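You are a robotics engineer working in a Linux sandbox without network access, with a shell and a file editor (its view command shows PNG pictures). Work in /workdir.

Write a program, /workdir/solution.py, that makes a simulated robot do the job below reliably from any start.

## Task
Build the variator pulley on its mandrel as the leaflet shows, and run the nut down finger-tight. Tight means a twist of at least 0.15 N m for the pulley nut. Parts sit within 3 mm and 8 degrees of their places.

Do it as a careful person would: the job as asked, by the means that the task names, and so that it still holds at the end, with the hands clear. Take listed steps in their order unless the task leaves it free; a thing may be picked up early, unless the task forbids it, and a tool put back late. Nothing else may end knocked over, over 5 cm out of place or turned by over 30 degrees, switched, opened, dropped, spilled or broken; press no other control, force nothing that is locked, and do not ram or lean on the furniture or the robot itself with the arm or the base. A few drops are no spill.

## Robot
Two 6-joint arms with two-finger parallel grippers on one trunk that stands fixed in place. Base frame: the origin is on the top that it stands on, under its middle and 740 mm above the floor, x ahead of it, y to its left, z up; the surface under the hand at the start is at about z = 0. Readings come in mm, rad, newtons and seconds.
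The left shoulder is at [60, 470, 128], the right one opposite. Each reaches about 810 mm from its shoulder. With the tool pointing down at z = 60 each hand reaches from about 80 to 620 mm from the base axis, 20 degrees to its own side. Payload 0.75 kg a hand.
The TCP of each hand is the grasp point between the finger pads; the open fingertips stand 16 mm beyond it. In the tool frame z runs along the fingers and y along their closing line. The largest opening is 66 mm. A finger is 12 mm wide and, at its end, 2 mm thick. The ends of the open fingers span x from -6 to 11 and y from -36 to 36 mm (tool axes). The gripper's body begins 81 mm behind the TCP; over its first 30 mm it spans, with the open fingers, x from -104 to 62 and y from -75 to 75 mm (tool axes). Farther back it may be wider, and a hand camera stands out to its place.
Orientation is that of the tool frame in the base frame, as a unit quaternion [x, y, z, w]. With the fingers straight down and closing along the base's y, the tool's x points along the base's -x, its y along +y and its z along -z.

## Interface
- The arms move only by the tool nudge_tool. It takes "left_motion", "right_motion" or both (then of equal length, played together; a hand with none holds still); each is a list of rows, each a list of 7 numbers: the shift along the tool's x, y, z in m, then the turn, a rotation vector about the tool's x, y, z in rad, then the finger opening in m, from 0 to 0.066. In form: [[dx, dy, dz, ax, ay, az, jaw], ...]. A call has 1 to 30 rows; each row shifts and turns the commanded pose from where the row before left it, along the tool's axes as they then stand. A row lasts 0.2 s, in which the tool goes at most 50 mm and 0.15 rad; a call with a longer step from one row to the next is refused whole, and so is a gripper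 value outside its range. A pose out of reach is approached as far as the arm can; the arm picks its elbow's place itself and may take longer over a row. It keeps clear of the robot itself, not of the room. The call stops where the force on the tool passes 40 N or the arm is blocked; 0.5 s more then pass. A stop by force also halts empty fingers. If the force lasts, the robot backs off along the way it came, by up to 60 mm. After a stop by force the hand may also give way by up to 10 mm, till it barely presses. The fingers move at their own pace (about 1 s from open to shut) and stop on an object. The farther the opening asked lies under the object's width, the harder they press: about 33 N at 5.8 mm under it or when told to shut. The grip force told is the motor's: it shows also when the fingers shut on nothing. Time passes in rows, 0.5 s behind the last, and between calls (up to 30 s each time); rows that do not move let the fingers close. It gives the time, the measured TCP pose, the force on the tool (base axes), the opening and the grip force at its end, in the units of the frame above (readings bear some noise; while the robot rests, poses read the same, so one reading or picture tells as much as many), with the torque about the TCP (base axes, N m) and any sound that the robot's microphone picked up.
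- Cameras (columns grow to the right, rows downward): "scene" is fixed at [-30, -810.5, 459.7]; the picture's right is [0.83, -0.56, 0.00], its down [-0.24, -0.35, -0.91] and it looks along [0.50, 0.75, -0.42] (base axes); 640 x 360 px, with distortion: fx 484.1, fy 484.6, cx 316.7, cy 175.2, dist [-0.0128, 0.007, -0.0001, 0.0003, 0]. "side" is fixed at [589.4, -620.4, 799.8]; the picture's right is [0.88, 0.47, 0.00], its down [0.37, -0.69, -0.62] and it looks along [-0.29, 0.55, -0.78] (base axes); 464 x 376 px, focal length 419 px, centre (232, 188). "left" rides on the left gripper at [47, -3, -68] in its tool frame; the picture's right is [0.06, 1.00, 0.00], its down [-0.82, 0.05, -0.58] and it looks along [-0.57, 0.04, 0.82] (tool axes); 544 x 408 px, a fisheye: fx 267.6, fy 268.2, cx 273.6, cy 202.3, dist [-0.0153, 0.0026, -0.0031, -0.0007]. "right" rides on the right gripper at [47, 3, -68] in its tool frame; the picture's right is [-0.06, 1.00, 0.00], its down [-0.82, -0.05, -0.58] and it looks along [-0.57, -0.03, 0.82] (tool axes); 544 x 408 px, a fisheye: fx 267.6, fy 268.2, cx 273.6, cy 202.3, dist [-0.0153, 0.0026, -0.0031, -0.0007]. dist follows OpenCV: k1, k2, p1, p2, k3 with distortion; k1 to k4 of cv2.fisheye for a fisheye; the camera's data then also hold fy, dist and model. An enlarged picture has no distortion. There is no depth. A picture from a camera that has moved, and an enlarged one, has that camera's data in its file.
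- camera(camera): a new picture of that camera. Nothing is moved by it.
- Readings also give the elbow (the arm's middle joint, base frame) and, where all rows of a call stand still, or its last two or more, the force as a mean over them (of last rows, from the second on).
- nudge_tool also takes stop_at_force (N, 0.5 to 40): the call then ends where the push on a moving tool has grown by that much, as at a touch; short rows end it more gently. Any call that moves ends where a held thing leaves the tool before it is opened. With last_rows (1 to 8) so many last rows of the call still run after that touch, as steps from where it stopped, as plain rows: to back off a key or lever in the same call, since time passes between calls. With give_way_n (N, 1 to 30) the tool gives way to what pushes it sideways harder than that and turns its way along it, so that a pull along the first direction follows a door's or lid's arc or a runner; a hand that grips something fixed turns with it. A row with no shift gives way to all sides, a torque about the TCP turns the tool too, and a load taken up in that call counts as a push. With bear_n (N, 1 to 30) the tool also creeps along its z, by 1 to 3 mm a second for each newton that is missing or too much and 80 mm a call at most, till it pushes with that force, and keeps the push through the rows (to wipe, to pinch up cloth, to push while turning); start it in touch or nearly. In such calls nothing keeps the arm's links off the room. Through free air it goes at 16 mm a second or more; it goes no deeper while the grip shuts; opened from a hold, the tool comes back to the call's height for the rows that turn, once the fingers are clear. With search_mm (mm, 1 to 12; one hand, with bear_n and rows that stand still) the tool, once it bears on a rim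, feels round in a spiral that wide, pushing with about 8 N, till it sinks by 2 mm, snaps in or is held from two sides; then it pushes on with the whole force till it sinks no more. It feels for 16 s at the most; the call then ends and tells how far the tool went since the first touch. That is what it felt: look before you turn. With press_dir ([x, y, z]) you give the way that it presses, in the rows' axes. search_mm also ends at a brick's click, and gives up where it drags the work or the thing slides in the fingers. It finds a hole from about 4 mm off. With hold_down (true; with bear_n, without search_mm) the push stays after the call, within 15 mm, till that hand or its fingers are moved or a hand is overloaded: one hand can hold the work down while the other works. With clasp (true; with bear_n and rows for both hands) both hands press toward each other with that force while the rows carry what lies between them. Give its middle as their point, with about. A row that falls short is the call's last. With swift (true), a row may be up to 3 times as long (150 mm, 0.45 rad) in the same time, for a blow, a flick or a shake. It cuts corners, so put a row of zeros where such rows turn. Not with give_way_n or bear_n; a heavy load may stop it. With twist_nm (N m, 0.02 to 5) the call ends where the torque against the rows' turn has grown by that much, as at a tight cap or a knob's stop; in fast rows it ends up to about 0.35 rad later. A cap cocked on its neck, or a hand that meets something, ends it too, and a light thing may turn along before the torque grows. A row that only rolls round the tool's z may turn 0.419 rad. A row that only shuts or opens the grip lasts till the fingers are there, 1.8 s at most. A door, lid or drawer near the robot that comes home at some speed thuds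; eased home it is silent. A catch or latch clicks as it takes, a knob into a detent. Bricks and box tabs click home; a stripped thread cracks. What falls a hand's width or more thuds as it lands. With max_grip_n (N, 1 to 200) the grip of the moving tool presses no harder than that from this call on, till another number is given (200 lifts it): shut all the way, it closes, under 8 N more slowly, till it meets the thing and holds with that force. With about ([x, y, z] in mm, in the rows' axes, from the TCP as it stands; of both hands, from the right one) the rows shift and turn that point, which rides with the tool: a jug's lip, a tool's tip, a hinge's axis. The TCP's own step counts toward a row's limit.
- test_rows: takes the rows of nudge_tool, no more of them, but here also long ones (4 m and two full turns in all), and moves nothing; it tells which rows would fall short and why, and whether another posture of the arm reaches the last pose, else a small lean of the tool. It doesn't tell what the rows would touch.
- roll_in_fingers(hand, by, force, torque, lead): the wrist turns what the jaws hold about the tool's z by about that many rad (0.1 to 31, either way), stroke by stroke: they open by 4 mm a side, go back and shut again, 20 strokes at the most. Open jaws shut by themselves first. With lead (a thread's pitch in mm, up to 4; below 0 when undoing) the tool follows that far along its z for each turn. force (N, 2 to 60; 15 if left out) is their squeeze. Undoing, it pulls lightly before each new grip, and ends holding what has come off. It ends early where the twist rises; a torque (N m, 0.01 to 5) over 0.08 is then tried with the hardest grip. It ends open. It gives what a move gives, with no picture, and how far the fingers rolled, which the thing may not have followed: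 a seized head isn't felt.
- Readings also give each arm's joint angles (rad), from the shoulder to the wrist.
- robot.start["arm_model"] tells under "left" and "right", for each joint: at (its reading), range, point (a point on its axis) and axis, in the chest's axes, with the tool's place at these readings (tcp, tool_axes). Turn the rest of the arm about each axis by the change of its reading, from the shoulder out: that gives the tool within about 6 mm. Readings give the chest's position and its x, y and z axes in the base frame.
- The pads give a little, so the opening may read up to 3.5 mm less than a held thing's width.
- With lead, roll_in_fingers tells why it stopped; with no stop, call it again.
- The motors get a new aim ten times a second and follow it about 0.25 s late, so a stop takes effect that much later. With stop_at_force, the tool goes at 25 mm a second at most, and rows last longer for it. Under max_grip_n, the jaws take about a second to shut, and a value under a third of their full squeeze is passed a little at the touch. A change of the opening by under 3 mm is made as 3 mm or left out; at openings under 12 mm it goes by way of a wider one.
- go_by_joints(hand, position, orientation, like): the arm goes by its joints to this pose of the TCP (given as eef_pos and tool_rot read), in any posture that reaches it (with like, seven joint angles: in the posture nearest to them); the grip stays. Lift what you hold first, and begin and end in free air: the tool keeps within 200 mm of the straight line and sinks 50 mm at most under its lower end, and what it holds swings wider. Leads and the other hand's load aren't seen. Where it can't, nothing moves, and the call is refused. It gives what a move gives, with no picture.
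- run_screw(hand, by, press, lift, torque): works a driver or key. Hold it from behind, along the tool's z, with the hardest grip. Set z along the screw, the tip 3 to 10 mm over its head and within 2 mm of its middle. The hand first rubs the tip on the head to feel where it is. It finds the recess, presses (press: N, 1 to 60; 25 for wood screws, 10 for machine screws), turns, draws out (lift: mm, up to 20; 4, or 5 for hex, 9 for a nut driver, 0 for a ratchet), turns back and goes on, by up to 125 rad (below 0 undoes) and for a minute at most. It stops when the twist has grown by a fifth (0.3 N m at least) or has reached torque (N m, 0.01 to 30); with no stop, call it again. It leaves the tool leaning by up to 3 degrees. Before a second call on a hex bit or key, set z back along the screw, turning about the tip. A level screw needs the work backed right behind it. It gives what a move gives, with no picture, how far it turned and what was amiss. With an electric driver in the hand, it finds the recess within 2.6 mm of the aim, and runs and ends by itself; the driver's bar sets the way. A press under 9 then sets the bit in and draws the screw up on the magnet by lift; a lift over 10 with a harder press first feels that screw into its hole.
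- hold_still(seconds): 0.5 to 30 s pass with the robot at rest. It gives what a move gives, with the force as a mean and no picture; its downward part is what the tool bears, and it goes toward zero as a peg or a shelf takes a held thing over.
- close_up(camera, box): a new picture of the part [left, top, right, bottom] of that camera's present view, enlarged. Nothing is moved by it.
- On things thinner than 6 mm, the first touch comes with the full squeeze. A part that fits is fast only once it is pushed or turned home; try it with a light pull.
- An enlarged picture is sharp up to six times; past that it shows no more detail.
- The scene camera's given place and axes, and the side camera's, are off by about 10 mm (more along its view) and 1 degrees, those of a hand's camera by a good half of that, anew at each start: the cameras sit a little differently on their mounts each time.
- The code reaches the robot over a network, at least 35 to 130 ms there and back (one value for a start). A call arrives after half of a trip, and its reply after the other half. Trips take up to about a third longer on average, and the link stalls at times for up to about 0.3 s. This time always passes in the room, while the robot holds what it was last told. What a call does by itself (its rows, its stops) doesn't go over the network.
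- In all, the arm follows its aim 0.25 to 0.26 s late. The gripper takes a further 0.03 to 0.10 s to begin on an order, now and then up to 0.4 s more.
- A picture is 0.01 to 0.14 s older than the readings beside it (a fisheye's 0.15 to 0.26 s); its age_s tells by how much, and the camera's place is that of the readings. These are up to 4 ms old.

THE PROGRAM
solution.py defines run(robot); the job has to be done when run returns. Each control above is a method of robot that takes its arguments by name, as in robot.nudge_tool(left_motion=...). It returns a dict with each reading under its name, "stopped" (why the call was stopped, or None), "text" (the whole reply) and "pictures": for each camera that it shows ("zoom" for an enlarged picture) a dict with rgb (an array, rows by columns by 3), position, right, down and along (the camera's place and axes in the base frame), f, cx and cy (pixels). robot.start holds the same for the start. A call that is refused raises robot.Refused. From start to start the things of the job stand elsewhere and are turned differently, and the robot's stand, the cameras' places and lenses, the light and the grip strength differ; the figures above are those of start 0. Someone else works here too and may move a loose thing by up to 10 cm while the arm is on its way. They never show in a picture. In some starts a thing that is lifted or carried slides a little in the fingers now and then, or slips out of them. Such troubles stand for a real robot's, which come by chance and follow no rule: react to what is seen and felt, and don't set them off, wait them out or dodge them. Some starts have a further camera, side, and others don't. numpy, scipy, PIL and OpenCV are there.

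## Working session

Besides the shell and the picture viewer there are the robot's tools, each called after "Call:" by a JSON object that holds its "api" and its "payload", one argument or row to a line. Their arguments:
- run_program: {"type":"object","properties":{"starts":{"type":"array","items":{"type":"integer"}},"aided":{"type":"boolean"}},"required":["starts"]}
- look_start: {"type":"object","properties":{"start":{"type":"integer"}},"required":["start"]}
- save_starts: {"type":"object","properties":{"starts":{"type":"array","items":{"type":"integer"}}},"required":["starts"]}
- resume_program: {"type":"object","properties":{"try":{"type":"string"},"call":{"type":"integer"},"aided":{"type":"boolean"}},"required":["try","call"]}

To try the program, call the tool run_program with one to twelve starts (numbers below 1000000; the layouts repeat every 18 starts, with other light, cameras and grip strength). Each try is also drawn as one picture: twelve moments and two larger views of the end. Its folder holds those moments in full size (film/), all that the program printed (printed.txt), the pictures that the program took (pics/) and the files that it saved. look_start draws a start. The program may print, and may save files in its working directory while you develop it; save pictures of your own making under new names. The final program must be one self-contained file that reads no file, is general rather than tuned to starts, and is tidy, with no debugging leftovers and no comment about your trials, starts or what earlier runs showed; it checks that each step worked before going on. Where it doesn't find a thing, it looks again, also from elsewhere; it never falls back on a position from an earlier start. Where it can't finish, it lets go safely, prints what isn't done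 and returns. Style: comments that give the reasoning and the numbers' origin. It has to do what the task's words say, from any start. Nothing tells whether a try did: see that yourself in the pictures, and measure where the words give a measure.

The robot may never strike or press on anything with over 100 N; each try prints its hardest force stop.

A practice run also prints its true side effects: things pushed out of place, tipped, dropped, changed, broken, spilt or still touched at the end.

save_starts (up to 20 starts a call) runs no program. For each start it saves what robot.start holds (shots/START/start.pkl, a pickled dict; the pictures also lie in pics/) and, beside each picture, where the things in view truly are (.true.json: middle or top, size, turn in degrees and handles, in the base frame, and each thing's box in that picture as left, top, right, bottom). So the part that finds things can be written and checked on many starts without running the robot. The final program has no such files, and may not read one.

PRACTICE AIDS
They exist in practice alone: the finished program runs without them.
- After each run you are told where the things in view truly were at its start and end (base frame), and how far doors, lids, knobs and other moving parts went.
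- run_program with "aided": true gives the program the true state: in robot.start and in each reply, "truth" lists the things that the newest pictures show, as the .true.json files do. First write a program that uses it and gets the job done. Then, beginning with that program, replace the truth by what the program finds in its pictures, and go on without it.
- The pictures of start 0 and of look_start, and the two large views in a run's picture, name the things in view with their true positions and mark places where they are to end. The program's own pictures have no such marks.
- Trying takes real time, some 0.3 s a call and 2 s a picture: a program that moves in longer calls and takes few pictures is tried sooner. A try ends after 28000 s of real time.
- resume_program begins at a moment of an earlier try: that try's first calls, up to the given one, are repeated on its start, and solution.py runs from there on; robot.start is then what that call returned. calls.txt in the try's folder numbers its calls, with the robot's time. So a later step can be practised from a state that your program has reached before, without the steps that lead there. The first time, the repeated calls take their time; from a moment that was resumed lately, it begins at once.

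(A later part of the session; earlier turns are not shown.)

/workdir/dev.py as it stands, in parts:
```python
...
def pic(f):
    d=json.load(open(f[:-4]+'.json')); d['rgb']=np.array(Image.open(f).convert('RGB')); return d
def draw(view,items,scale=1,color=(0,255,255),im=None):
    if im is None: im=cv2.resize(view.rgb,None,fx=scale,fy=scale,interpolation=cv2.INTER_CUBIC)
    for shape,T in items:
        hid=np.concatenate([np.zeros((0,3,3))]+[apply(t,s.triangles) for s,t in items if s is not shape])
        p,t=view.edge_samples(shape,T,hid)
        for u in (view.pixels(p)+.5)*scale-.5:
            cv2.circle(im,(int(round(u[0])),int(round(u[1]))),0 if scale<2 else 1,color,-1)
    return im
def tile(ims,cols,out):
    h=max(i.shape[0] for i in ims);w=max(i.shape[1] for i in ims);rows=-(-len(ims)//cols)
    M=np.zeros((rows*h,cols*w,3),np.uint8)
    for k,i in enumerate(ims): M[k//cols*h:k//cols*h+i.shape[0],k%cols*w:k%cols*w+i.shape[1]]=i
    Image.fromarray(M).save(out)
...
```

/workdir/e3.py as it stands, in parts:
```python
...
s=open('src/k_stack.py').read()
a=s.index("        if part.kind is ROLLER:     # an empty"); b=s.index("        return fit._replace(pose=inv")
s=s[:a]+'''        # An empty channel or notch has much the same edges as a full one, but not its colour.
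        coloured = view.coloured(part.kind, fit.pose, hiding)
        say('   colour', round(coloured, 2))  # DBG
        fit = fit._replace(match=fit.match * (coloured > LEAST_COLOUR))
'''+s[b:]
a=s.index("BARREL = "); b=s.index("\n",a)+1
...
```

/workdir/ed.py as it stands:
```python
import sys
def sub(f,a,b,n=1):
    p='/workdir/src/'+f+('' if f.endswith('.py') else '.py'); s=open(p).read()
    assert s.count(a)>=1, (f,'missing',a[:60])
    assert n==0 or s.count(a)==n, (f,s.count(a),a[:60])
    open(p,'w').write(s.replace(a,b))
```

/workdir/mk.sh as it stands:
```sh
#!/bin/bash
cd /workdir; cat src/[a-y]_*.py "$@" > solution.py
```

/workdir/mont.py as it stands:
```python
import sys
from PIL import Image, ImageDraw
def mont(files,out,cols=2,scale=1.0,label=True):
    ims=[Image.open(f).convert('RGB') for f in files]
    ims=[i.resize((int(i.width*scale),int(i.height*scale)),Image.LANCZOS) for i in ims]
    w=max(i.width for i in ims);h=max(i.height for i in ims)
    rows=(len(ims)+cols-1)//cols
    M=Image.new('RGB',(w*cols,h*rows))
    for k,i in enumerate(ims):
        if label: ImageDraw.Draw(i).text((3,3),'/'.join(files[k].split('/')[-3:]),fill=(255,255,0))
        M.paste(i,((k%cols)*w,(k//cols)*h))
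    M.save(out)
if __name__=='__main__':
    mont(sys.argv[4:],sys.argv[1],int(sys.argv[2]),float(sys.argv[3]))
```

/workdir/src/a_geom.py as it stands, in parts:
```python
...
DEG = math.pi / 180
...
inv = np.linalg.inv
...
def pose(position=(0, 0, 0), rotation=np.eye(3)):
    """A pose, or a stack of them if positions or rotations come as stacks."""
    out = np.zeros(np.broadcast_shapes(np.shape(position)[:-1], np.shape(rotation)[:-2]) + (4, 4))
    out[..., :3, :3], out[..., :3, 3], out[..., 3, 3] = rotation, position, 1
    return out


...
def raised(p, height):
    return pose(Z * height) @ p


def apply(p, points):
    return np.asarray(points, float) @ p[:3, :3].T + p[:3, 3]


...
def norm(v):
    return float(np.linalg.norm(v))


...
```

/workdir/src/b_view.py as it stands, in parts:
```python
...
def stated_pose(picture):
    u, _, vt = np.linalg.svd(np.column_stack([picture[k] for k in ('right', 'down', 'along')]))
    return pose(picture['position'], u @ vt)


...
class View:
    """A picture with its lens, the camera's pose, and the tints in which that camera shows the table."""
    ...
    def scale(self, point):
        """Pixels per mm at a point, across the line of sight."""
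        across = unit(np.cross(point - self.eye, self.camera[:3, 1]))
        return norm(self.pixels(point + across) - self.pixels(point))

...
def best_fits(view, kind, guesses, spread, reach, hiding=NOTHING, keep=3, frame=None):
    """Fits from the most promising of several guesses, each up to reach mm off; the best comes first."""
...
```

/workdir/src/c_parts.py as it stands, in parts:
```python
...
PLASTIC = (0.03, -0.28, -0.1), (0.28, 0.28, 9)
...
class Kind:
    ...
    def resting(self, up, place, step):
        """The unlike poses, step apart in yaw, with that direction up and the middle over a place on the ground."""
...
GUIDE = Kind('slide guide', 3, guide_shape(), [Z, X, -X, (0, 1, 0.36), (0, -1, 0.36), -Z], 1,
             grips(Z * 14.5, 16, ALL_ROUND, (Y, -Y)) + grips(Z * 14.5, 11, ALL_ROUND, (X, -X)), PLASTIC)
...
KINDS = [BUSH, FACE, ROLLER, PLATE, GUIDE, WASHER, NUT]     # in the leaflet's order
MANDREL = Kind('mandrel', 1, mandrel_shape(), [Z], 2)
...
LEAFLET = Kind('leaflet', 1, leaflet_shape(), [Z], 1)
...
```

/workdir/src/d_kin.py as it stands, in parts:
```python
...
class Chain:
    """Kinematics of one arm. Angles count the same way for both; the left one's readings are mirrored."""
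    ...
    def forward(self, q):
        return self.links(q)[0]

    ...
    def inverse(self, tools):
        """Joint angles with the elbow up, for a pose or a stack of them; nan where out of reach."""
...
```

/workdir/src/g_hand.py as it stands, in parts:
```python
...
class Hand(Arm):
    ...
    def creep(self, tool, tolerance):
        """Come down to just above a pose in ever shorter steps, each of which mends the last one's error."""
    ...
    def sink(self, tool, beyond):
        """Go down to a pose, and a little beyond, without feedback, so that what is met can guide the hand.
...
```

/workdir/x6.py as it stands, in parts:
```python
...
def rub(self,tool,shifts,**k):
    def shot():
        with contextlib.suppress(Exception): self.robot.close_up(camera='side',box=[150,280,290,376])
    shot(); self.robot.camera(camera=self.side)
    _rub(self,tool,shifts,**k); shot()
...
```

View /workdir/v/a.jpg

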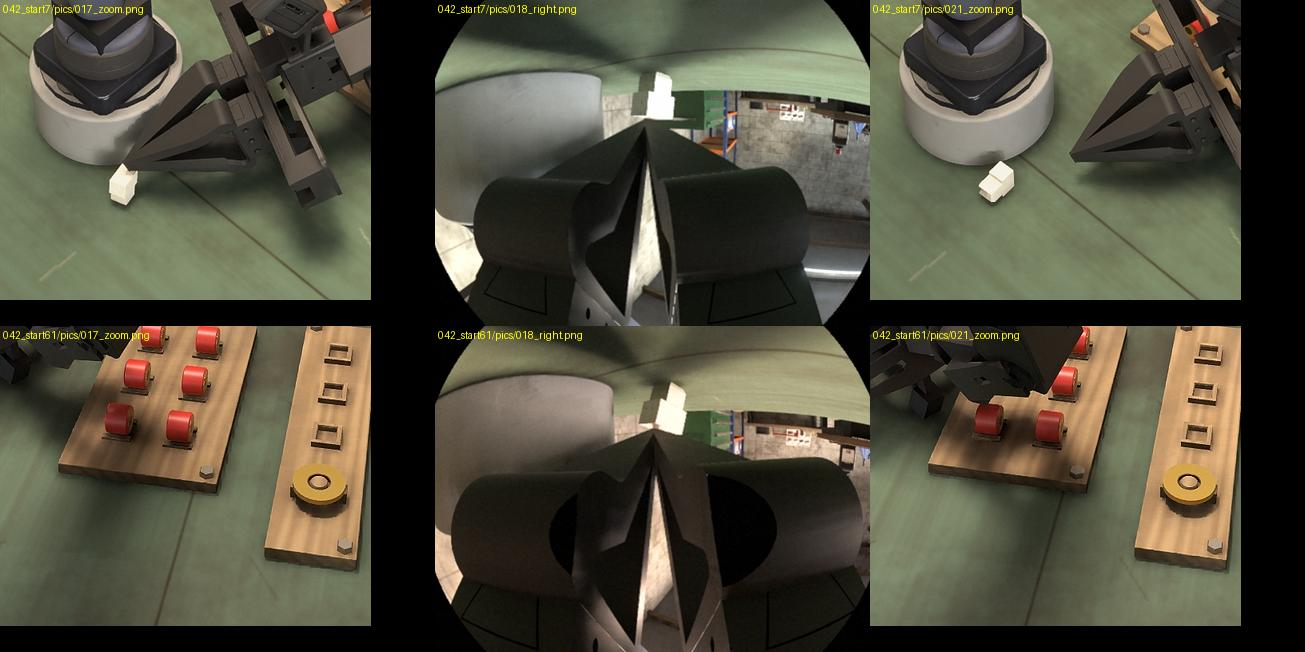

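```bash
cd /workdir; cat src/j_lookout.py; cat runs/041_start*/out.txt | cut -c1-200 | head -60
```

```text
# --------------------------------------------------------------------------
# Finding the things, and finding them again.
# --------------------------------------------------------------------------

# Where the hands chart the table from (x, and how far they lean back): high enough to clear the leaflet.
STATIONS = ((340, -18), (320, 0), (190, 0), (110, 22))
LEAST_COLOUR = 0.4      # share of a part that shows its colour, for all its highlights and a roller's brass ends
LARGE, SMALL = (FACE, PLATE), (BUSH, GUIDE, WASHER, NUT)


def shows_colour(view, kind, placement, hiding):
    """Whether a loose part has its colour. A guide may show mostly shaded sides, which look like the table."""
    return view.coloured(kind, placement, hiding) > LEAST_COLOUR * (0.25 if kind is GUIDE else 1)


class Lookout:
    def __init__(self, hands, room):
        self.hands, self.room = hands, room

    def chart_table(self, y=220):
        charts = []
        for hand in self.hands:
            for x, lean in STATIONS:
                with contextlib.suppress(Setback):
                    hand.travel(pose((x, np.sign(hand.chain.shoulder[1]) * y, 290), spin(Y, lean * DEG) @ DOWN))
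                    charts.append(Chart(hand))
            hand.table = np.median([chart.view.table for chart in charts if chart.hand is hand] or [hand.table], axis=0)
        return charts

    def survey(self):
        """Calibrate the hands, and learn where the mandrel, the leaflet, the trays and the parts are."""
        for hand in self.hands:
            hand.park()
            hand.find_fingers()
        for y in (220, 150, 290):
            charts = self.chart_table(y)
            if charts and self.find_fixtures(charts):
                return self.sweep(charts)
        raise Setback('the mandrel was not found')

    def find_fixtures(self, charts):
        room, rough = self.room, []
        for hand in self.hands:     # until they are calibrated, the two hands' charts don't agree
            own = [chart for chart in charts if chart.hand is hand] or charts
            leaflet = self.find_leaflet(own)
            blue = mosaic(own, triangles_of([leaflet] if leaflet else [])) == BLUE
            rough.append((*find_pattern(blue, base_pattern, np.arange(-90, 90, 5) * DEG), leaflet, hand))
        score, place, room.leaflet, first = max(rough, key=lambda r: r[0])
        say('rough', [(round(float(r[0]), 2), r[1][:2, 3]) for r in rough])  # DBG
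        if score < 0.15:
            return False
        room.mandrel = Part(MANDREL, place)
        room.ground = ground_heights(mosaic(charts, triangles_of(room.things())), room.mandrel)
        calibration = Calibration(self.hands, room.mandrel)
        if not (calibration.run(first) and calibration.run(first.other)):
            return False
        for chart in charts:
            chart.lay_flat()
        room.leaflet = self.find_leaflet(charts)
        colours = mosaic(charts, triangles_of(room.things()))
        room.ground = ground_heights(colours, room.mandrel)
        self.find_tray(colours)
        return True

    def find_tray(self, colours):
        """The fingers have to fit between what stands on the narrow tray, so see which way round it lies."""
        score, place = find_pattern(np.isin(colours, (WOOD, BRASS)), tray_pattern, np.arange(-90, 90, 3) * DEG)
        sides = []
        for _ in range(3 if score > 0.5 else 0):
            with contextlib.suppress(Setback):
                view = self.visit(place[:3, 3], 220, 25, sides).look(place[:3, 3], 105)
                sides.append(unit(place[:3, 3] - view.eye))
                best, other = best_fits(view, TRAY, [place, place @ turned(Z * math.pi)], [8, 8, 2, 1, 1, 3], 10)
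                say('tray', round(score, 2), best[1:], other[1:], best.pose[:3, 3] - self.room.mandrel.pose[:3, 3], heading(best.pose[:, 0]) / DEG)  # DBG
                keep('tray', view, [(TRAY.shape, best.pose)])  # DBG
                if best.match > 0.5 and best.support > other.support + 20:
                    return self.room.add_tray(upright(best.pose[:3, 3] * (1, 1, 0), heading(best.pose[:, 0])))

    @staticmethod
    def find_leaflet(charts):
        score, place = find_pattern(mosaic(charts) == WHITE, foot_pattern, np.arange(-42, 43, 3) * DEG)
        if score < 0.4:
            return None
        fit = fit_edges([Sight(chart.view, LEAFLET.shape) for chart in charts], place, [15, 15, 1, 0.3, 0.3, 3],
                        reaches=(16, 10, 6, 4))
        return Part(LEAFLET, upright(fit.pose[:3, 3] * (1, 1, 0), heading(fit.pose[:, 0])))

    def missing(self):
        return [kind for kind in KINDS if sum(part.kind is kind for part in self.room.parts) < kind.count]

    def sweep(self, charts):
        """Look closely at what the charts show and the known things don't explain, till no part is missing."""
        room, dismissed = self.room, []
        while self.missing():
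            known = np.concatenate([room.stand, triangles_of(room.things())])
            blobs = [blob for chart in charts for blob in chart.blobs(known)
                     if self.kinds_of(blob) and room.ground_at(blob.place) < 100
                     and all(norm(blob.place - other.place) > 0.4 * min(blob.size, other.size) + 4 for other in dismissed)]
            if not blobs:
                return
            # Large parts first, since their hubs look like small ones.
            blob = min(blobs, key=lambda blob: blob.doubt - 2 * (blob.size > 80) - 0.3 * (blob.colour != GREY))
            if not self.examine(blob.place, blob.size, self.kinds_of(blob)):
                dismissed.append(blob)

    def kinds_of(self, blob):
        kinds = {RED: (ROLLER,), BRASS: (WASHER,)}.get(blob.colour, LARGE * (blob.size > 56) + SMALL * (blob.size < 80))
        return [kind for kind in kinds if kind in self.missing()]

    def visit(self, point, distance, slant, unlike=()):
        """Take the hand that does it best to where it sees a point at about that slant, from a new side."""
        for farther in (0, 35, 70):
            options = []
            for hand in self.hands:
                tools, cost, sights = hand.viewpoints(point, distance + farther)
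                cost = cost + ((np.arccos(-sights[:, 2]) / DEG - slant) / 10) ** 2 + 2 * hand.parked
                cost += sum(4 * np.exp(6 * (sights @ earlier - 1)) for earlier in unlike)
                cost += 0.2 * np.nan_to_num(np.abs(hand.chain.inverse(tools) - hand.q)).max(axis=1)
                options += [(cost[i], hand, tools[i]) for i in np.argsort(cost)[:2] if cost[i] < np.inf]
            for _, hand, tool in sorted(options, key=lambda option: option[0]):
                with contextlib.suppress(Setback):
                    hand.travel(tool)
                    return hand
        raise Setback('the place cannot be seen')

    def examine(self, place, size, kinds):
        """Find out which part lies at a place, and how. A close call is looked at again from another side."""
        room, sides, seen, best = self.room, [], [], None
        place = place * (1, 1, 0) + Z * room.ground_at(place)
        for _ in range(3):
            try:
                hand = self.visit(place + Z * 10, 170 if size < 60 else 210, 30, sides)
            except Setback:
                break
            view = hand.look(place + Z * 10, max(size / 2, *(kind.radius for kind in kinds)) + 20)
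            sides.append(unit(place - view.eye))
            found = self.identify(view, place, kinds)
            say('examine', place, size, [(kind.name, round(fit.match, 2), round(fit.support)) for fit, kind in found[:3]])  # DBG
            if not found or found[0][0].match < 0.5:
                break
            fit, kind = found[0]
            rivals = [f.support for f, k in found if k is not kind or kind.mismatch(f.pose, fit.pose)[1] > 25]
            lead = fit.support - max(rivals, default=0)
            if fit.match > 0.6 and fit.support > 65:
                part = Part(kind, fit.pose)
                # From one side, a bolt at a tray's corner can pass for a guide.
                sure = fit.match > 0.7 or any(other.kind is kind and norm(other.middle - part.middle) < 5 for other in seen)
                seen.append(part)
                if sure and (not best or lead > best[0]):
                    best = lead, part
                    if lead > 15:
                        break
        if best:
            room.parts.append(best[1])
        return bool(best)

    def identify(self, view, place, kinds, tilt=2):
        """Fits of these kinds in all ways that they can lie near a place, the best first."""
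        near = [thing for thing in self.room.things() if norm(thing.middle - place) < thing.kind.radius + 90]
        hiding, found = triangles_of(near), []
        for kind in kinds:
            taken = [thing.middle for thing in near if thing.kind is kind or thing in self.room.loose(thing.kind)]
            for up in kind.rests:
                guesses = kind.resting(up, place, 10 * DEG)
                lean = max(tilt, 8 * (kind is WASHER))      # the washer may lie on a pocket's rim
                reach = 20 + 0.3 * kind.radius
                found += [(fit, kind) for fit in best_fits(view, kind, guesses, [reach, reach, 4, lean, lean, 10], reach,
                                                           hiding, keep=3 if len(guesses) > 20 else 2)
                          if all(norm(apply(fit.pose, kind.middle) - middle) > 8 for middle in taken)
                          and shows_colour(view, kind, fit.pose, hiding)]
        return sorted(found, key=lambda f: -f[0].support)

    def find_on(self, view, kind, places):
        """Find a part at one of some places off the table, where it may lie aslant."""
        found = [fit for place in places for fit, _ in self.identify(view, place, [kind], tilt=12)[:1]]
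        say('find_on', [(round(fit.match, 2), round(fit.support)) for fit in found])  # DBG
        best = max(found, key=lambda fit: fit.support, default=None)
        if best and best.match > 0.68 and best.support > 80:
            keep('find_on', view, [(kind.shape, best.pose)])  # DBG
            self.room.parts.append(Part(kind, best.pose))

    def search_round(self, kind, place):
        """Chart the table round a place from high above, twice if need be, to find a missing part."""
        sides = []
        for _ in range(2):
            if kind in self.missing():
                with contextlib.suppress(Setback):
                    hand = self.visit(place * (1, 1, 0), 300, 5, sides)
                    sides.append(unit(place - hand.camera[:3, 3]))
                    self.sweep([Chart(hand)])
GUIDE 0 [ 341.657 -211.972    9.742] [0.001 0.005 1.   ] 96.08244040342619
   creep 44.6 1.69
   creep 20.4 0.40
   creep 8.6 0.93
   creep 3.3 0.26
   sink 2.3 [0.951 0.52  2.649] [1.9, -0.1, 3.9]
   sink -2.7 [ 3.385  0.566 -0.889] [-5.6, -0.9, 4.9]
   sink -5.0 [ 4.714  0.3   -1.746] [-2.5, -0.7, 6.7]
  left -1.7461580546320548 [ 346.949 -213.929   19.713]
   wiggle [  2.266 -39.3    -4.982] [6.1, 1.0, -5.9]
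examine [ 346. -224.    0.] 22 [('slide guide', 0.77, 129), ('slide guide', 0.77, 129), ('slide guide', 0.77, 129)]
GUIDE 1 [ 344.023 -222.037    4.512] [ 1.     0.008 -0.006] -13.804416757373875
   creep 45.4 1.22
   creep 22.5 0.20
   creep 9.3 0.42
   creep 3.8 0.44
   sink 2.8 [-0.836  0.842  3.062] [-7.0, -2.2, 3.1]
   sink -2.2 [0.468 2.167 0.75 ] [-5.9, -1.4, 7.2]
   sink -5.0 [1.453 3.253 0.508] [-5.7, -2.5, 9.2]
  left 0.5082005190050154 [ 344.068 -222.027   10.012]
   wiggle [ 19.308 -34.194  -2.383] [-8.2, 0.3, 2.6]
examine [ 346. -224.    0.] 22 [('slide guide', 0.76, 125), ('slide guide', 0.76, 124), ('slide guide', 0.7, 91)]
GUIDE 2 [ 343.987 -222.279    4.695] [ 1.     0.007 -0.005] -13.227606432221862
   creep 45.7 0.66
   creep 21.8 0.69
   creep 8.6 1.22
   creep 3.5 0.97
   sink 2.5 [0.385 0.294 1.963] [0.0, -0.1, 2.7]
   sink -2.5 [0.721 1.492 0.497] [1.1, 0.8, 6.7]
   sink -5.0 [1.249 1.884 0.142] [1.0, 0.7, 10.1]
  left 0.14198127874758626 [ 344.023 -222.267   10.195]
   wiggle [  0.272 -38.32   -1.48 ] [8.0, 2.8, -3.8]
examine [ 348. -264.    0.] 22 [('slide guide', 0.76, 127), ('slide guide', 0.76, 126), ('slide guide', 0.7, 91)]
GUIDE 3 [ 346.606 -262.698    4.328] [ 1.     0.008 -0.006] -7.562028944211584
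   creep 45.7 1.44
   creep 22.2 0.99
   creep 10.1 0.77
   creep 4.0 0.19
   sink 3.0 [-0.4    0.013  2.595] [0.5, -1.3, 2.7]
   sink -2.0 [-0.932  1.457 -1.061] [-1.5, -0.2, 5.9]
   sink -5.0 [-0.921  1.74  -1.398] [-1.8, -1.4, 11.0]
  left -1.3982507236946944 [ 346.649 -262.683    9.828]
   wiggle [ 19.205 -31.383  -1.492] [-8.7, 1.1, 7.7]
examine [ 372. -298.    0.] 22 [('slide guide', 0.69, 112), ('slide guide', 0.69, 112), ('slide guide', 0.67, 89)]
examine [ 372. -298.    0.] 22 [('slide guide', 0.71, 116), ('slide guide', 0.71, 116), ('slide guide', 0.67, 90)]
GUIDE end [ 368.481 -297.678    3.658] [1.    0.005 0.007] 80.8912054668279
GUIDE 0 [ 342.388 -212.135    9.513] [-0.001  0.     1.   ] 96.80589888804663
   creep 44.5 2.07
   creep 20.1 0.25
   creep 8.6 0.56
   creep 4.0 1.35
   creep 2.2 0.59
   sink 1.2 [-0.425  0.464  1.796] [-7.0, -1.7, 3.6]
   sink -3.8 [1.299 1.716 0.484] [-5.6, -2.1, 8.7]
  left 0.4843003677383777 [ 347.651 -214.014   19.514]
   wiggle [  1.205 -39.938  -2.73 ] [7.7, 1.6, -7.2]
examine [ 344. -222.    0.] 16 [('slide guide', 0.76, 124), ('slide guide', 0.75, 123), ('slide guide', 0.7, 91)]
GUIDE 1 [ 341.854 -222.055    4.807] [ 1.     0.005 -0.006] -29.826343756808306
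   creep 45.1 1.05
   creep 20.9 2.75
```

```bash
cd /workdir; cat src/b_view.py
```

```text
# --------------------------------------------------------------------------
# Pictures, and fitting a shape's edges to them.
# --------------------------------------------------------------------------

EDGE_FLOOR = 0.16   # colour step (root of 8-bit values, over 2 px) that stands out of the grain


class Lens:
    """Projection of one picture, in the camera's own frame."""

    def __init__(self, picture):
        self.focal = np.array([picture['f'], picture.get('fy', picture['f'])], float)
        self.centre = np.array([picture['cx'], picture['cy']], float) - 0.5
        self.model, self.dist = picture.get('model'), picture.get('dist')
        self.size = np.array(picture['rgb'].shape[1::-1])

    def _radius(self, angle):
        """Distance from the picture's centre, in focal lengths, of a ray so far off the axis."""
        if self.model == 'fisheye':
            return angle * np.polyval([*self.dist[::-1], 1], angle ** 2)
        r = np.tan(np.minimum(angle, 1.5))
        return r * np.polyval([self.dist[1], self.dist[0], 1], r ** 2) if self.model else r

    def pixels(self, points):
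        side = np.linalg.norm(points[..., :2], axis=-1, keepdims=True) + 1e-9
        radius = self._radius(np.arctan2(side, points[..., 2:]))
        return points[..., :2] / side * radius * self.focal + self.centre

    def rays(self, pixels):
        flat = (pixels - self.centre) / self.focal
        angles = np.linspace(0, 1.4, 1400)
        angle = np.interp(np.linalg.norm(flat, axis=-1, keepdims=True), self._radius(angles), angles)
        return np.concatenate([unit(flat) * np.sin(angle), np.cos(angle)], axis=-1)

    def shows(self, pixels, margin=2):
        inside = np.all((pixels >= margin) & (pixels <= self.size - 1 - margin), axis=-1)
        if self.model == 'fisheye':  # the image circle ends 1.07 focal lengths out
            inside &= np.linalg.norm((pixels - self.centre) / self.focal, axis=-1) < 1.03
        return inside


def stated_pose(picture):
    u, _, vt = np.linalg.svd(np.column_stack([picture[k] for k in ('right', 'down', 'along')]))
    return pose(picture['position'], u @ vt)


def lookup(image, pixels):
    """Bilinear values of an image at an (n, m, 2) array of pixel places."""
    return cv2.remap(image, np.float32(pixels), None, cv2.INTER_LINEAR, borderMode=cv2.BORDER_REPLICATE)


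class View:
    """A picture with its lens, the camera's pose, and the tints in which that camera shows the table."""

    def __init__(self, picture, camera, table):
        self.lens, self.camera, self.table, self.rgb = Lens(picture), camera, table, picture['rgb']
        # The square root evens out contrast between lit and shaded places.
        self.tone = cv2.GaussianBlur(np.sqrt(np.float32(self.rgb) + 4), (0, 0), 0.8)
        self.blockers, self.maps = NOTHING, {}

    @property
    def eye(self):
        return self.camera[:3, 3]

    def pixels(self, points):
        return self.lens.pixels(apply(inv(self.camera), points))

    def rays(self, pixels):
        return self.lens.rays(np.asarray(pixels, float)) @ self.camera[:3, :3].T

    def on_level(self, pixels, z):
        rays = self.rays(pixels)
        return self.eye + rays * (z - self.eye[2]) / np.minimum(rays[..., 2:], -1e-3)

    def scale(self, point):
        """Pixels per mm at a point, across the line of sight."""
        across = unit(np.cross(point - self.eye, self.camera[:3, 1]))
        return norm(self.pixels(point + across) - self.pixels(point))

    def sees(self, points, triangles, slack=0.7):
        """Which points lie in the picture with nothing in front of them."""
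        seen = self.lens.shows(self.pixels(points))
        offsets = points[seen] - self.eye
        hit = first_hit(self.eye, unit(offsets), np.concatenate([triangles, self.blockers]))
        seen[seen] = hit > np.linalg.norm(offsets, axis=1) - slack
        return seen

    def tints(self, pixels):
        """How pale (short of green), how warm and how bright places are. Against the table, the light's cast drops out."""
        red, green, blue = np.moveaxis(np.log(lookup(self.tone, pixels) ** 2 + 2), -1, 0)
        return np.stack([(red + blue) / 2 - green, red - blue, green], axis=-1) - self.table

    def coloured(self, kind, placement, hiding=NOTHING):
        """The share of a part's visible surface that has the colour it should."""
        corners = self.pixels(apply(placement, kind.corners))
        grid = np.stack(np.meshgrid(*np.linspace(corners.min(axis=0), corners.max(axis=0), 24).T), axis=-1)
        rays = self.rays(grid.reshape(-1, 2))
        own = first_hit(self.eye, rays, apply(placement, kind.shape.triangles))
        seen = (own < first_hit(self.eye, rays, np.concatenate([hiding, self.blockers]))) & self.lens.shows(grid).ravel()
        # In the hand's shadow, brightness counts against the rest of the picture.
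        shade = min(np.median(np.log(self.tone[::8, ::8, 1] ** 2 + 2)) - self.table[2], 0)
        tints = self.tints(grid).reshape(-1, 3)[seen] - Z * shade
        return np.sum(np.all((tints > kind.colour[0]) & (tints < kind.colour[1]), axis=1)) / max(len(tints), 30)

    def edge_samples(self, shape, placement, hiding=NOTHING, most=1500):
        """The shape's visible edge points and their directions."""
        points, tangents = shape.samples(apply(inv(placement), self.eye))
        chosen = slice(None, None, math.ceil(len(points) / most))
        points, tangents = apply(placement, points[chosen]), tangents[chosen] @ placement[:3, :3].T
        seen = self.sees(points, np.concatenate([apply(placement, shape.triangles), hiding]))
        seen &= np.abs(np.sum(unit(points - self.eye) * tangents, axis=1)) < 0.985
        return points[seen], tangents[seen]

    def edge_normals(self, points, tangents):
        """Pixel places of edge points, and the unit normals of the edges there."""
        pixels = self.pixels(points)
        along = unit(self.pixels(points + 0.1 * tangents) - pixels)
        return pixels, np.stack([-along[..., 1], along[..., 0]], axis=-1)

    def find_edges(self, pixels, normals, reach, keep=3):
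        """Offsets along each normal of the strongest colour steps, and their strengths."""
        step = max(0.5, reach / 24)
        count = math.ceil(reach / step) + 3
        offsets = np.arange(-count, count + 1) * step
        along = np.c_[normals[:, 1], -normals[:, 0]][:, None]
        line = pixels[:, None] + normals[:, None] * offsets[:, None]
        profile = sum(lookup(self.tone, line + along * shift) for shift in (-3, -1.5, 0, 1.5, 3)) / 5
        lag = max(1, round(1 / step))
        slope = np.linalg.norm(profile[:, 2 * lag:] - profile[:, :-2 * lag], axis=2)
        before, here, after = slope[:, :-2], slope[:, 1:-1], slope[:, 2:]
        peaks = np.where((here > before) & (here >= after) & (here > EDGE_FLOOR), here, 0)
        place = offsets[lag + 1:-lag - 1] + step * 0.5 * (after - before) / np.maximum(2 * here - before - after, 1e-6)
        best = np.argsort(-peaks, axis=1)[:, :keep]
        return np.take_along_axis(place, best, 1), np.take_along_axis(peaks, best, 1)

    def edge_maps(self, shrink):
        """For each of eight directions, how clear an edge lies near each place of the shrunk picture."""
        if shrink not in self.maps:
            small = cv2.resize(self.tone, None, fx=1 / shrink, fy=1 / shrink, interpolation=cv2.INTER_AREA)
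            gx, gy = (cv2.Sobel(small, -1, a, 1 - a) / 4 for a in (1, 0))
            maps = []
            for angle in np.arange(8) * math.pi / 8:
                c, s = math.cos(angle), math.sin(angle)
                clear = np.linalg.norm(c * gx + s * gy, axis=2) - 1.5 * np.linalg.norm(s * gx - c * gy, axis=2)
                clear = cv2.dilate(np.maximum(clear - EDGE_FLOOR, 0), np.ones((3, 3)))
                maps.append(clear / (clear + 4 * EDGE_FLOOR))
            self.maps[shrink] = np.array(maps)
        return self.maps[shrink]

    def slide(self, shape, placement, reach, hiding=NOTHING, shrink=2):
        """Shift a shape across the view, by up to reach mm, to where its edges agree best."""
        points, tangents = self.edge_samples(shape, placement, hiding, most=240)
        if len(points) < 12:
            return 0.0, placement
        pixels, normals = self.edge_normals(points, tangents)
        middle = points.mean(axis=0)
        r = math.ceil(reach * self.scale(middle) / shrink)
        maps = np.pad(self.edge_maps(shrink), ((0, 0), (r, r + 1), (r, r + 1)))
        kinds = np.round(np.arctan2(normals[:, 1], normals[:, 0]) * 8 / math.pi).astype(int) % 8
        score = sum(maps[kind, v:v + 2 * r + 1, u:u + 2 * r + 1]
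                    for kind, (u, v) in zip(kinds, np.int32((pixels + 0.5) / shrink)))
        score = cv2.GaussianBlur(score / len(points), (0, 0), 0.8)
        shift = shrink * (np.array(np.unravel_index(score.argmax(), score.shape))[::-1] - r)
        moved = self.eye + self.rays(self.pixels(middle) + shift) * norm(middle - self.eye)
        return float(score.max()), pose(moved - middle) @ placement


def edge_weights(misfit, strength, spread):
    """How much each candidate edge counts, given how far it lies from the model's edge."""
    like = np.minimum(strength / (4 * EDGE_FLOOR), 1) * np.exp(-0.5 * (misfit / spread) ** 2)
    return like / (like.sum(axis=1, keepdims=True) + 0.15)


Fit = collections.namedtuple('Fit', 'pose match support')
# A shape in a picture, the triangles that hide it, and its pose on the body that is being fitted.
Sight = collections.namedtuple('Sight', 'view shape hiding offset', defaults=(NOTHING, np.eye(4)))


def fit_edges(sights, start, spread, frame=None, expected=None, reaches=(8, 5, 3, 2)):
    """Move a pose till the shape's edges lie on the pictures' edges.

    spread: how far the pose may be from the expected one, in mm along and degrees round
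    the axes of frame (by default the base's axes through the shape's origin).
    match is the share of the visible edges that were found. support weighs the edges found
    against those missed, so that of two poses that both match, the one that explains more wins.
    """
    expected = start if expected is None else expected
    frame = pose(start[:3, 3]) if frame is None else frame
    prior = np.diag(1 / (np.array(spread) * [1, 1, 1, DEG, DEG, DEG]) ** 2)
    current = start
    for reach in reaches:
        found = []
        for view, shape, hiding, offset in sights:
            points, tangents = view.edge_samples(shape, current @ offset, hiding)
            if len(points) >= 12:
                pixels, normals = view.edge_normals(points, tangents)
                across = unit(np.cross(tangents, points - view.eye))
                gain = np.sum((view.pixels(points + 0.1 * across) - pixels) * normals, axis=1) / 0.1
                slope = across * gain[:, None] @ frame[:3, :3]
                # Neighbouring samples share their errors: the shape is good to about 0.06 mm, an edge
                # to half a pixel, and a picture is worth some forty independent samples.
                trust = min(1, 40 / len(points)) / (0.5 ** 2 + (0.06 * gain) ** 2)
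                found.append((np.c_[slope, np.cross(apply(inv(frame), points), slope)], trust,
                              *view.find_edges(pixels, normals, reach)))
        if not found:
            return Fit(start, 0.0, 0.0)
        jacobian, trust, offsets, strengths = (np.concatenate(column) for column in zip(*found))
        so_far = difference(inv(frame) @ current @ inv(expected) @ frame, np.eye(4))
        step = np.zeros(6)
        for share in (2, 2, 3, 3, 4, 4):
            weights = edge_weights(offsets - (jacobian @ step)[:, None], strengths, max(reach / share, 0.8))
            information = jacobian.T @ (jacobian * (trust * weights.sum(axis=1))[:, None])
            step = np.linalg.solve(information + prior,
                                   jacobian.T @ (trust * np.sum(weights * offsets, axis=1)) - prior @ so_far)
        current = frame @ pose(step[:3], rot(step[3:])) @ inv(frame) @ current
    found = weights.sum(axis=1)
    return Fit(current, float(found.mean()), float(np.sum(found - 0.4)))


def best_fits(view, kind, guesses, spread, reach, hiding=NOTHING, keep=3, frame=None):
    """Fits from the most promising of several guesses, each up to reach mm off; the best comes first."""
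    # Shrunk to a radius of some 35 px, a shape may be 5 degrees or a twentieth of its size off.
    shrink = int(np.clip(round(kind.radius * view.scale(apply(guesses[0], kind.middle)) / 35), 2, 6))
    slid = [view.slide(kind.shape, guess, reach, hiding, shrink) + (guess,) for guess in guesses]
    fits = []
    for _, start, guess in sorted(slid, key=lambda s: -s[0])[:keep]:
        fits.append(fit_edges([Sight(view, kind.shape, hiding)], start, spread,
                              pose(apply(start, kind.middle)) if frame is None else frame, guess,
                              reaches=(4 * shrink, 3 * shrink, 2 * shrink, 4, 3, 2)))
    return sorted(fits, key=lambda fit: -fit.support)
```

```bash
cd /workdir; python3 mont.py v/a.jpg 3 0.8 runs/042_start7/pics/031_zoom.png runs/042_start7/pics/039_zoom.png runs/042_start61/pics/030_zoom.png runs/042_start61/pics/035_zoom.png runs/042_start43/pics/030_zoom.png runs/042_start7/pics/027_right.png
```

```text
(no output)
```

View /workdir/v/a.jpg

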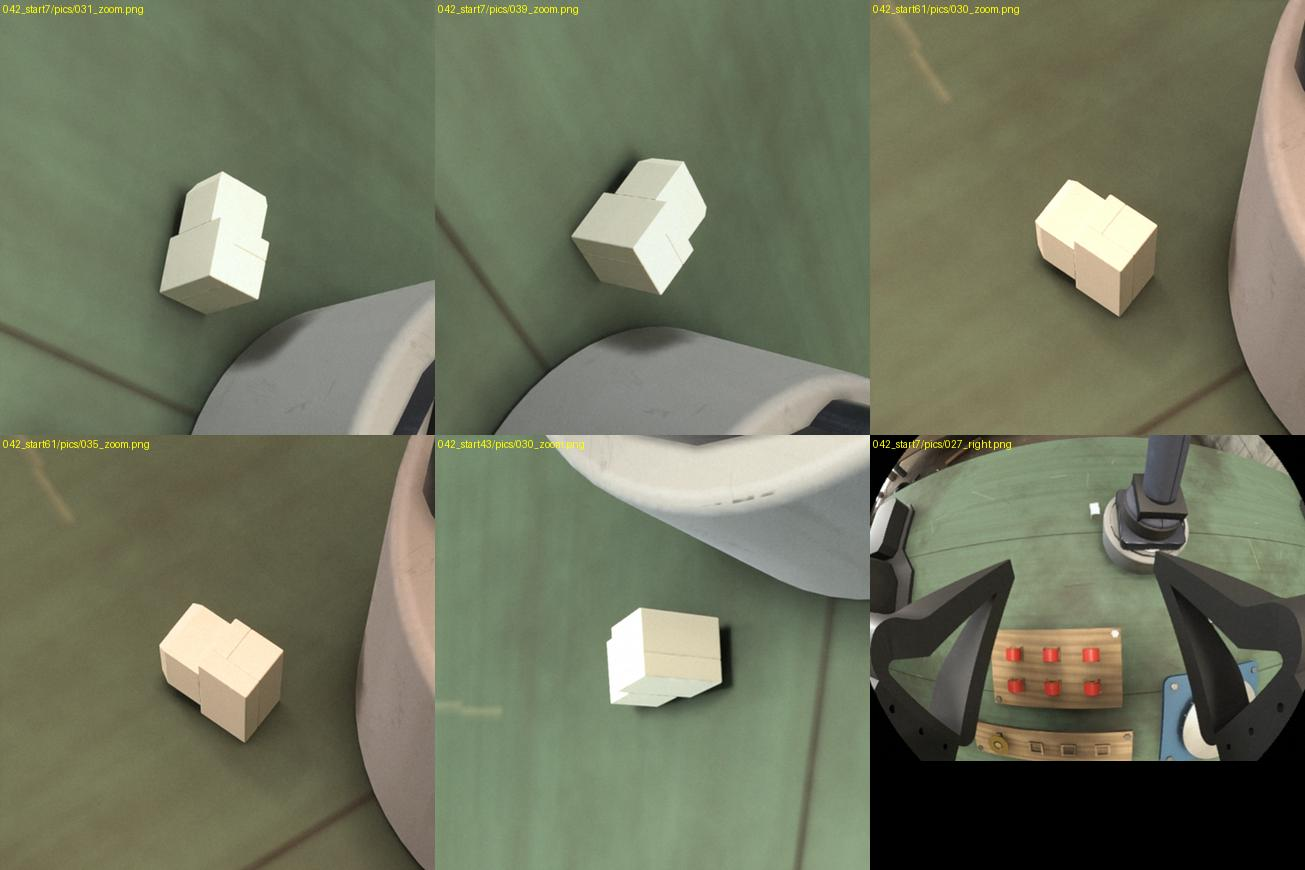

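```bash
cd /workdir; cat > /tmp/rec.py <<'E'
import sys; sys.path.insert(0,'/workdir')
from p1 import *
import dev; dev.say=print; say=print
K={k.name:k for k in KINDS+[MANDREL,LEAFLET]}
st=pickle.load(open('shots/7/start.pkl','rb'))
def load(run,name):
    p0=pic(run+'/pics/000_right.png'); sc=pic(run+'/pics/000_scene.png')
    f='states/%s.pkl'%'_'.join('%.0f'%v for v in [*p0['position'],p0['f']*10,p0['cx']*10,*sc['position']])
    d=pickle.load(open(f,'rb')); mount,table,off=d['hands'][1]
    tool0=pose(st['right_eef_pos'],Rotation.from_quat(st['right_tool_rot']).as_matrix()); m0=inv(tool0)@stated_pose(st['pictures']['right'])
    ch=Chain(st,'right'); p=pic(run+'/pics/'+name); q=ch.inverse(stated_pose(p)@inv(m0))
    return View(p,ch.forward(q+off)@mount,table),d
if __name__=='__main__':
  ims=[]
  for run,name,place in [('runs/042_start7','031_zoom.png',(-46,-60,0)),('runs/042_start7','039_zoom.png',(-44,-58,0)),('runs/042_start61','030_zoom.png',(-50,-62,0)),('runs/042_start61','035_zoom.png',(-48,-62,0)),('runs/042_start43','030_zoom.png',(-44,-60,0))]:
    view,d=load(run,name); place=np.array(place,float); out=[]
    for up in GUIDE.rests:
        g=GUIDE.resting(up,place,10*DEG); reach=20+.3*GUIDE.radius
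        for keep in (3,36):
            F=best_fits(view,GUIDE,g,[reach,reach,4,2,2,10],reach,keep=keep)
            out.append((F[0].support,F[0],up,keep))
    print(name,norm(view.eye-place),view.scale(place),[(round(o[0]),o[3]) for o in out])
    b=max(out,key=lambda o:o[0]); print('   ',apply(b[1].pose,GUIDE.middle),b[1].pose[2,:3],b[1].match)
    ims.append(draw(view,[(GUIDE.shape,b[1].pose)]))
  tile(ims,3,'v/a.jpg')
E
OMP_NUM_THREADS=1 python3 /tmp/rec.py
```

```text
031_zoom.png 175.68266927391267 6.591513572513405 [(-4, 3), (-3, 36), (-25, 3), (-17, 36), (-5, 3), (9, 36), (3, 3), (3, 36), (25, 3), (25, 36), (-3, 3), (2, 36)]
    [-47.68 -36.45  12.81] [ 0.   -0.94  0.33] 0.47658353161287925
039_zoom.png 177.15002968157853 6.728707385277087 [(-7, 3), (-7, 36), (-7, 3), (-7, 36), (-3, 3), (-2, 36), (-4, 3), (0, 36), (22, 3), (22, 36), (6, 3), (9, 36)]
    [-46.12 -39.86  16.06] [-0.   -0.94  0.33] 0.4681128860559757
030_zoom.png 214.74502596586677 6.458438575603419 [(13, 3), (13, 36), (-2, 3), (2, 36), (9, 3), (9, 36), (-8, 3), (8, 36), (10, 3), (10, 36), (-9, 3), (7, 36)]
    [-38.33 -64.01  16.97] [ 0.03 -0.01  1.  ] 0.4443591380561253
035_zoom.png 212.1108768563804 6.575936026003913 [(17, 3), (17, 36), (-8, 3), (-1, 36), (10, 3), (10, 36), (-2, 3), (65, 36), (2, 3), (15, 36), (-18, 3), (22, 36)]
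    [-44.91 -60.87   9.71] [0.01 1.   0.07] 0.5961413625763663
030_zoom.png 177.44903646245618 6.64797177713565 [(-5, 3), (25, 36), (-8, 3), (-8, 36), (0, 3), (10, 36), (101, 3), (101, 36), (74, 3), (74, 36), (40, 3), (40, 36)]
    [-44.53 -60.17   6.9 ] [0.01 0.93 0.36] 0.713189401496791
```

View /workdir/v/a.jpg

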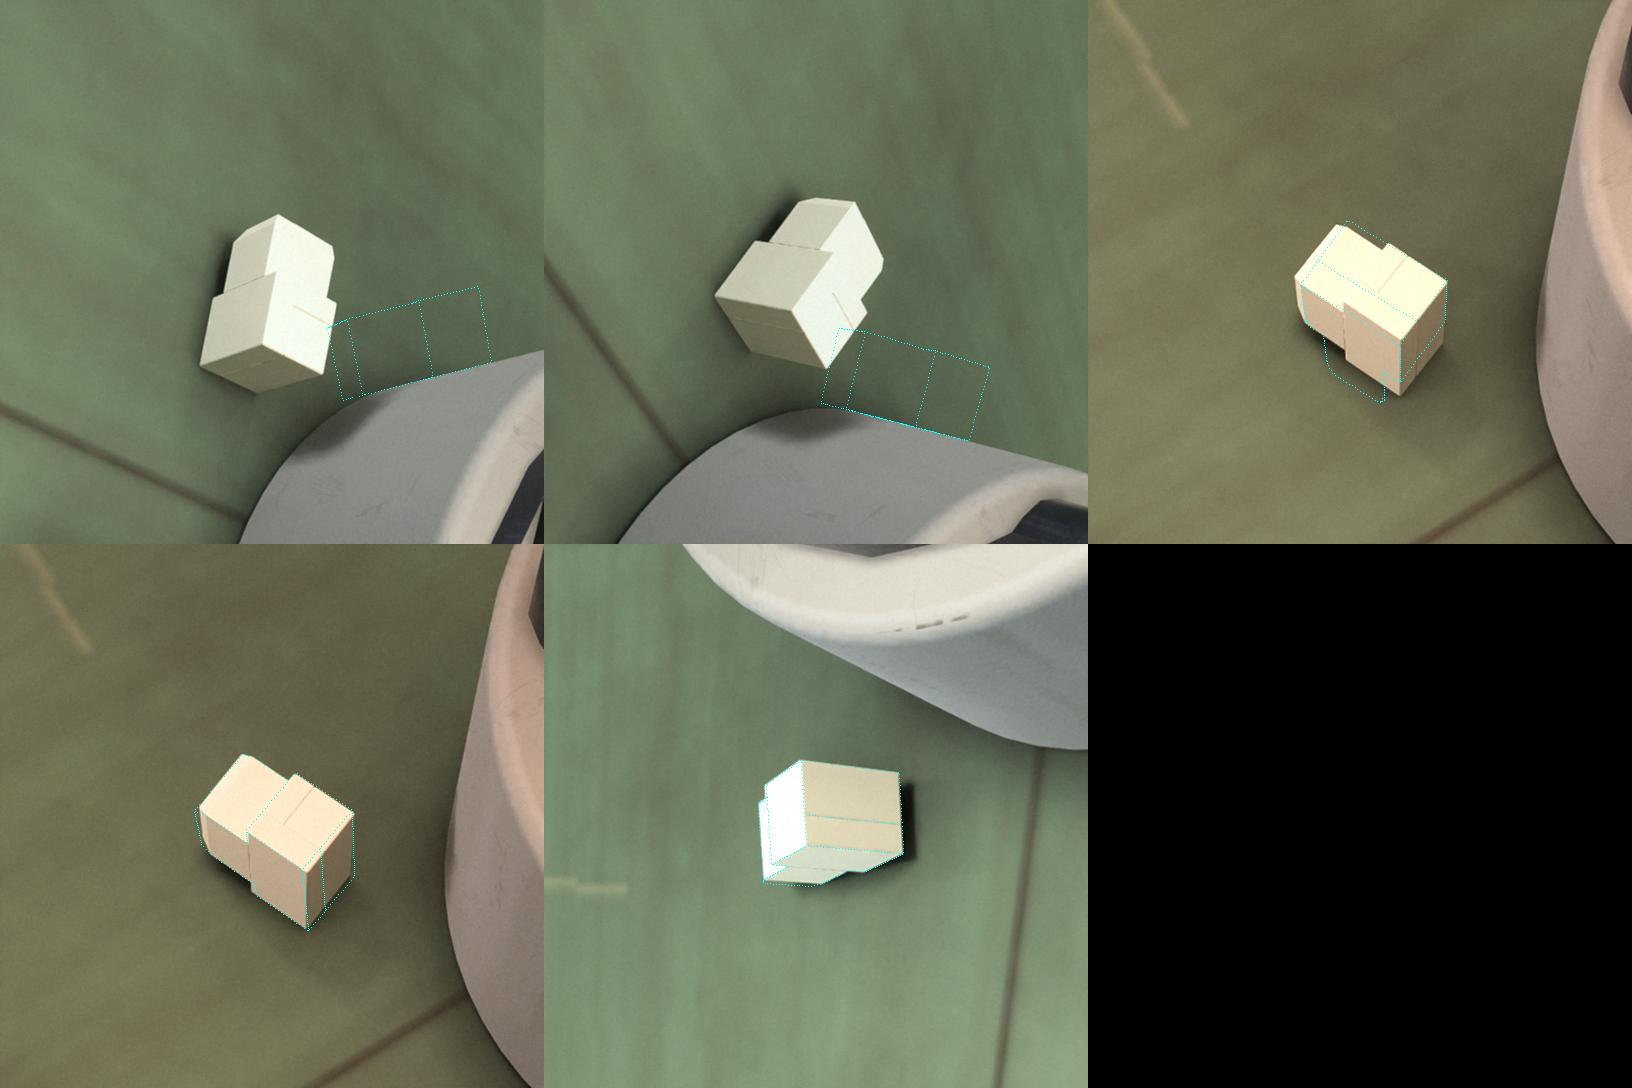

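```bash
cd /workdir; OMP_NUM_THREADS=1 python3 - <<'E'
from ed import sub
sub('c_parts',"[Z, X, -X, (0, 1, 0.36), (0, -1, 0.36), -Z], 1,","[Z, X, -X, Y, -Y, (0, 1, 0.36), (0, -1, 0.36), -Z], 1,")
sub('c_parts',"ALL_ROUND, (X, -X)), PLASTIC)","ALL_ROUND, (X, -X)), PLASTIC, steady=5)")
sub('n_job',"""        hand.creep(raised(tool, 4), 1)
        hand.sink(tool, 5)
        hand.rub(tool, way, push=7)
""","""        hand.creep(raised(tool, 3), 1)
        hand.sink(tool, 1.5)
        # Pressed hard at once, a standing part shoots its foot away. Like this it topples toward the hand.
        hand.rub(tool, way - Z * np.minimum(0.4 * np.linalg.norm(way, axis=1, keepdims=True), 6), push=1.5)
""")
E
OMP_NUM_THREADS=1 python3 /tmp/rec.py; ./mk.sh x1.py x6.py
```

```text
031_zoom.png 175.68266927391267 6.591513572513405 [(-4, 3), (-3, 36), (-25, 3), (-17, 36), (-5, 3), (9, 36), (102, 3), (102, 36), (65, 3), (66, 36), (3, 3), (3, 36), (25, 3), (25, 36), (-3, 3), (2, 36)]
    [-44.46 -58.94   8.98] [ 0.01  1.   -0.01] 0.7065531384043766
039_zoom.png 177.15002968157853 6.728707385277087 [(-7, 3), (-7, 36), (-7, 3), (-7, 36), (-3, 3), (-2, 36), (103, 3), (103, 36), (64, 3), (64, 36), (-4, 3), (0, 36), (22, 3), (22, 36), (6, 3), (9, 36)]
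    [-45.01 -59.53   8.96] [ 0.01  1.   -0.01] 0.7096520252252645
030_zoom.png 214.74502596586677 6.458438575603419 [(13, 3), (13, 36), (-2, 3), (2, 36), (9, 3), (9, 36), (111, 3), (111, 36), (75, 3), (75, 36), (-8, 3), (8, 36), (10, 3), (10, 36), (-9, 3), (7, 36)]
    [-45.83 -60.57   8.26] [ 0.01  1.   -0.  ] 0.7339581215535376
035_zoom.png 212.1108768563804 6.575936026003913 [(17, 3), (17, 36), (-8, 3), (-1, 36), (10, 3), (10, 36), (114, 3), (114, 36), (75, 3), (75, 36), (-2, 3), (65, 36), (2, 3), (15, 36), (-18, 3), (22, 36)]
    [-45.81 -60.48   8.2 ] [ 0.  1. -0.] 0.741617421051856
030_zoom.png 177.44903646245618 6.64797177713565 [(-5, 3), (25, 36), (-8, 3), (-8, 36), (0, 3), (10, 36), (1, 3), (79, 36), (-14, 3), (18, 36), (101, 3), (101, 36), (74, 3), (74, 36), (40, 3), (40, 36)]
    [-44.53 -60.17   6.9 ] [0.01 0.93 0.36] 0.713189401496791
```

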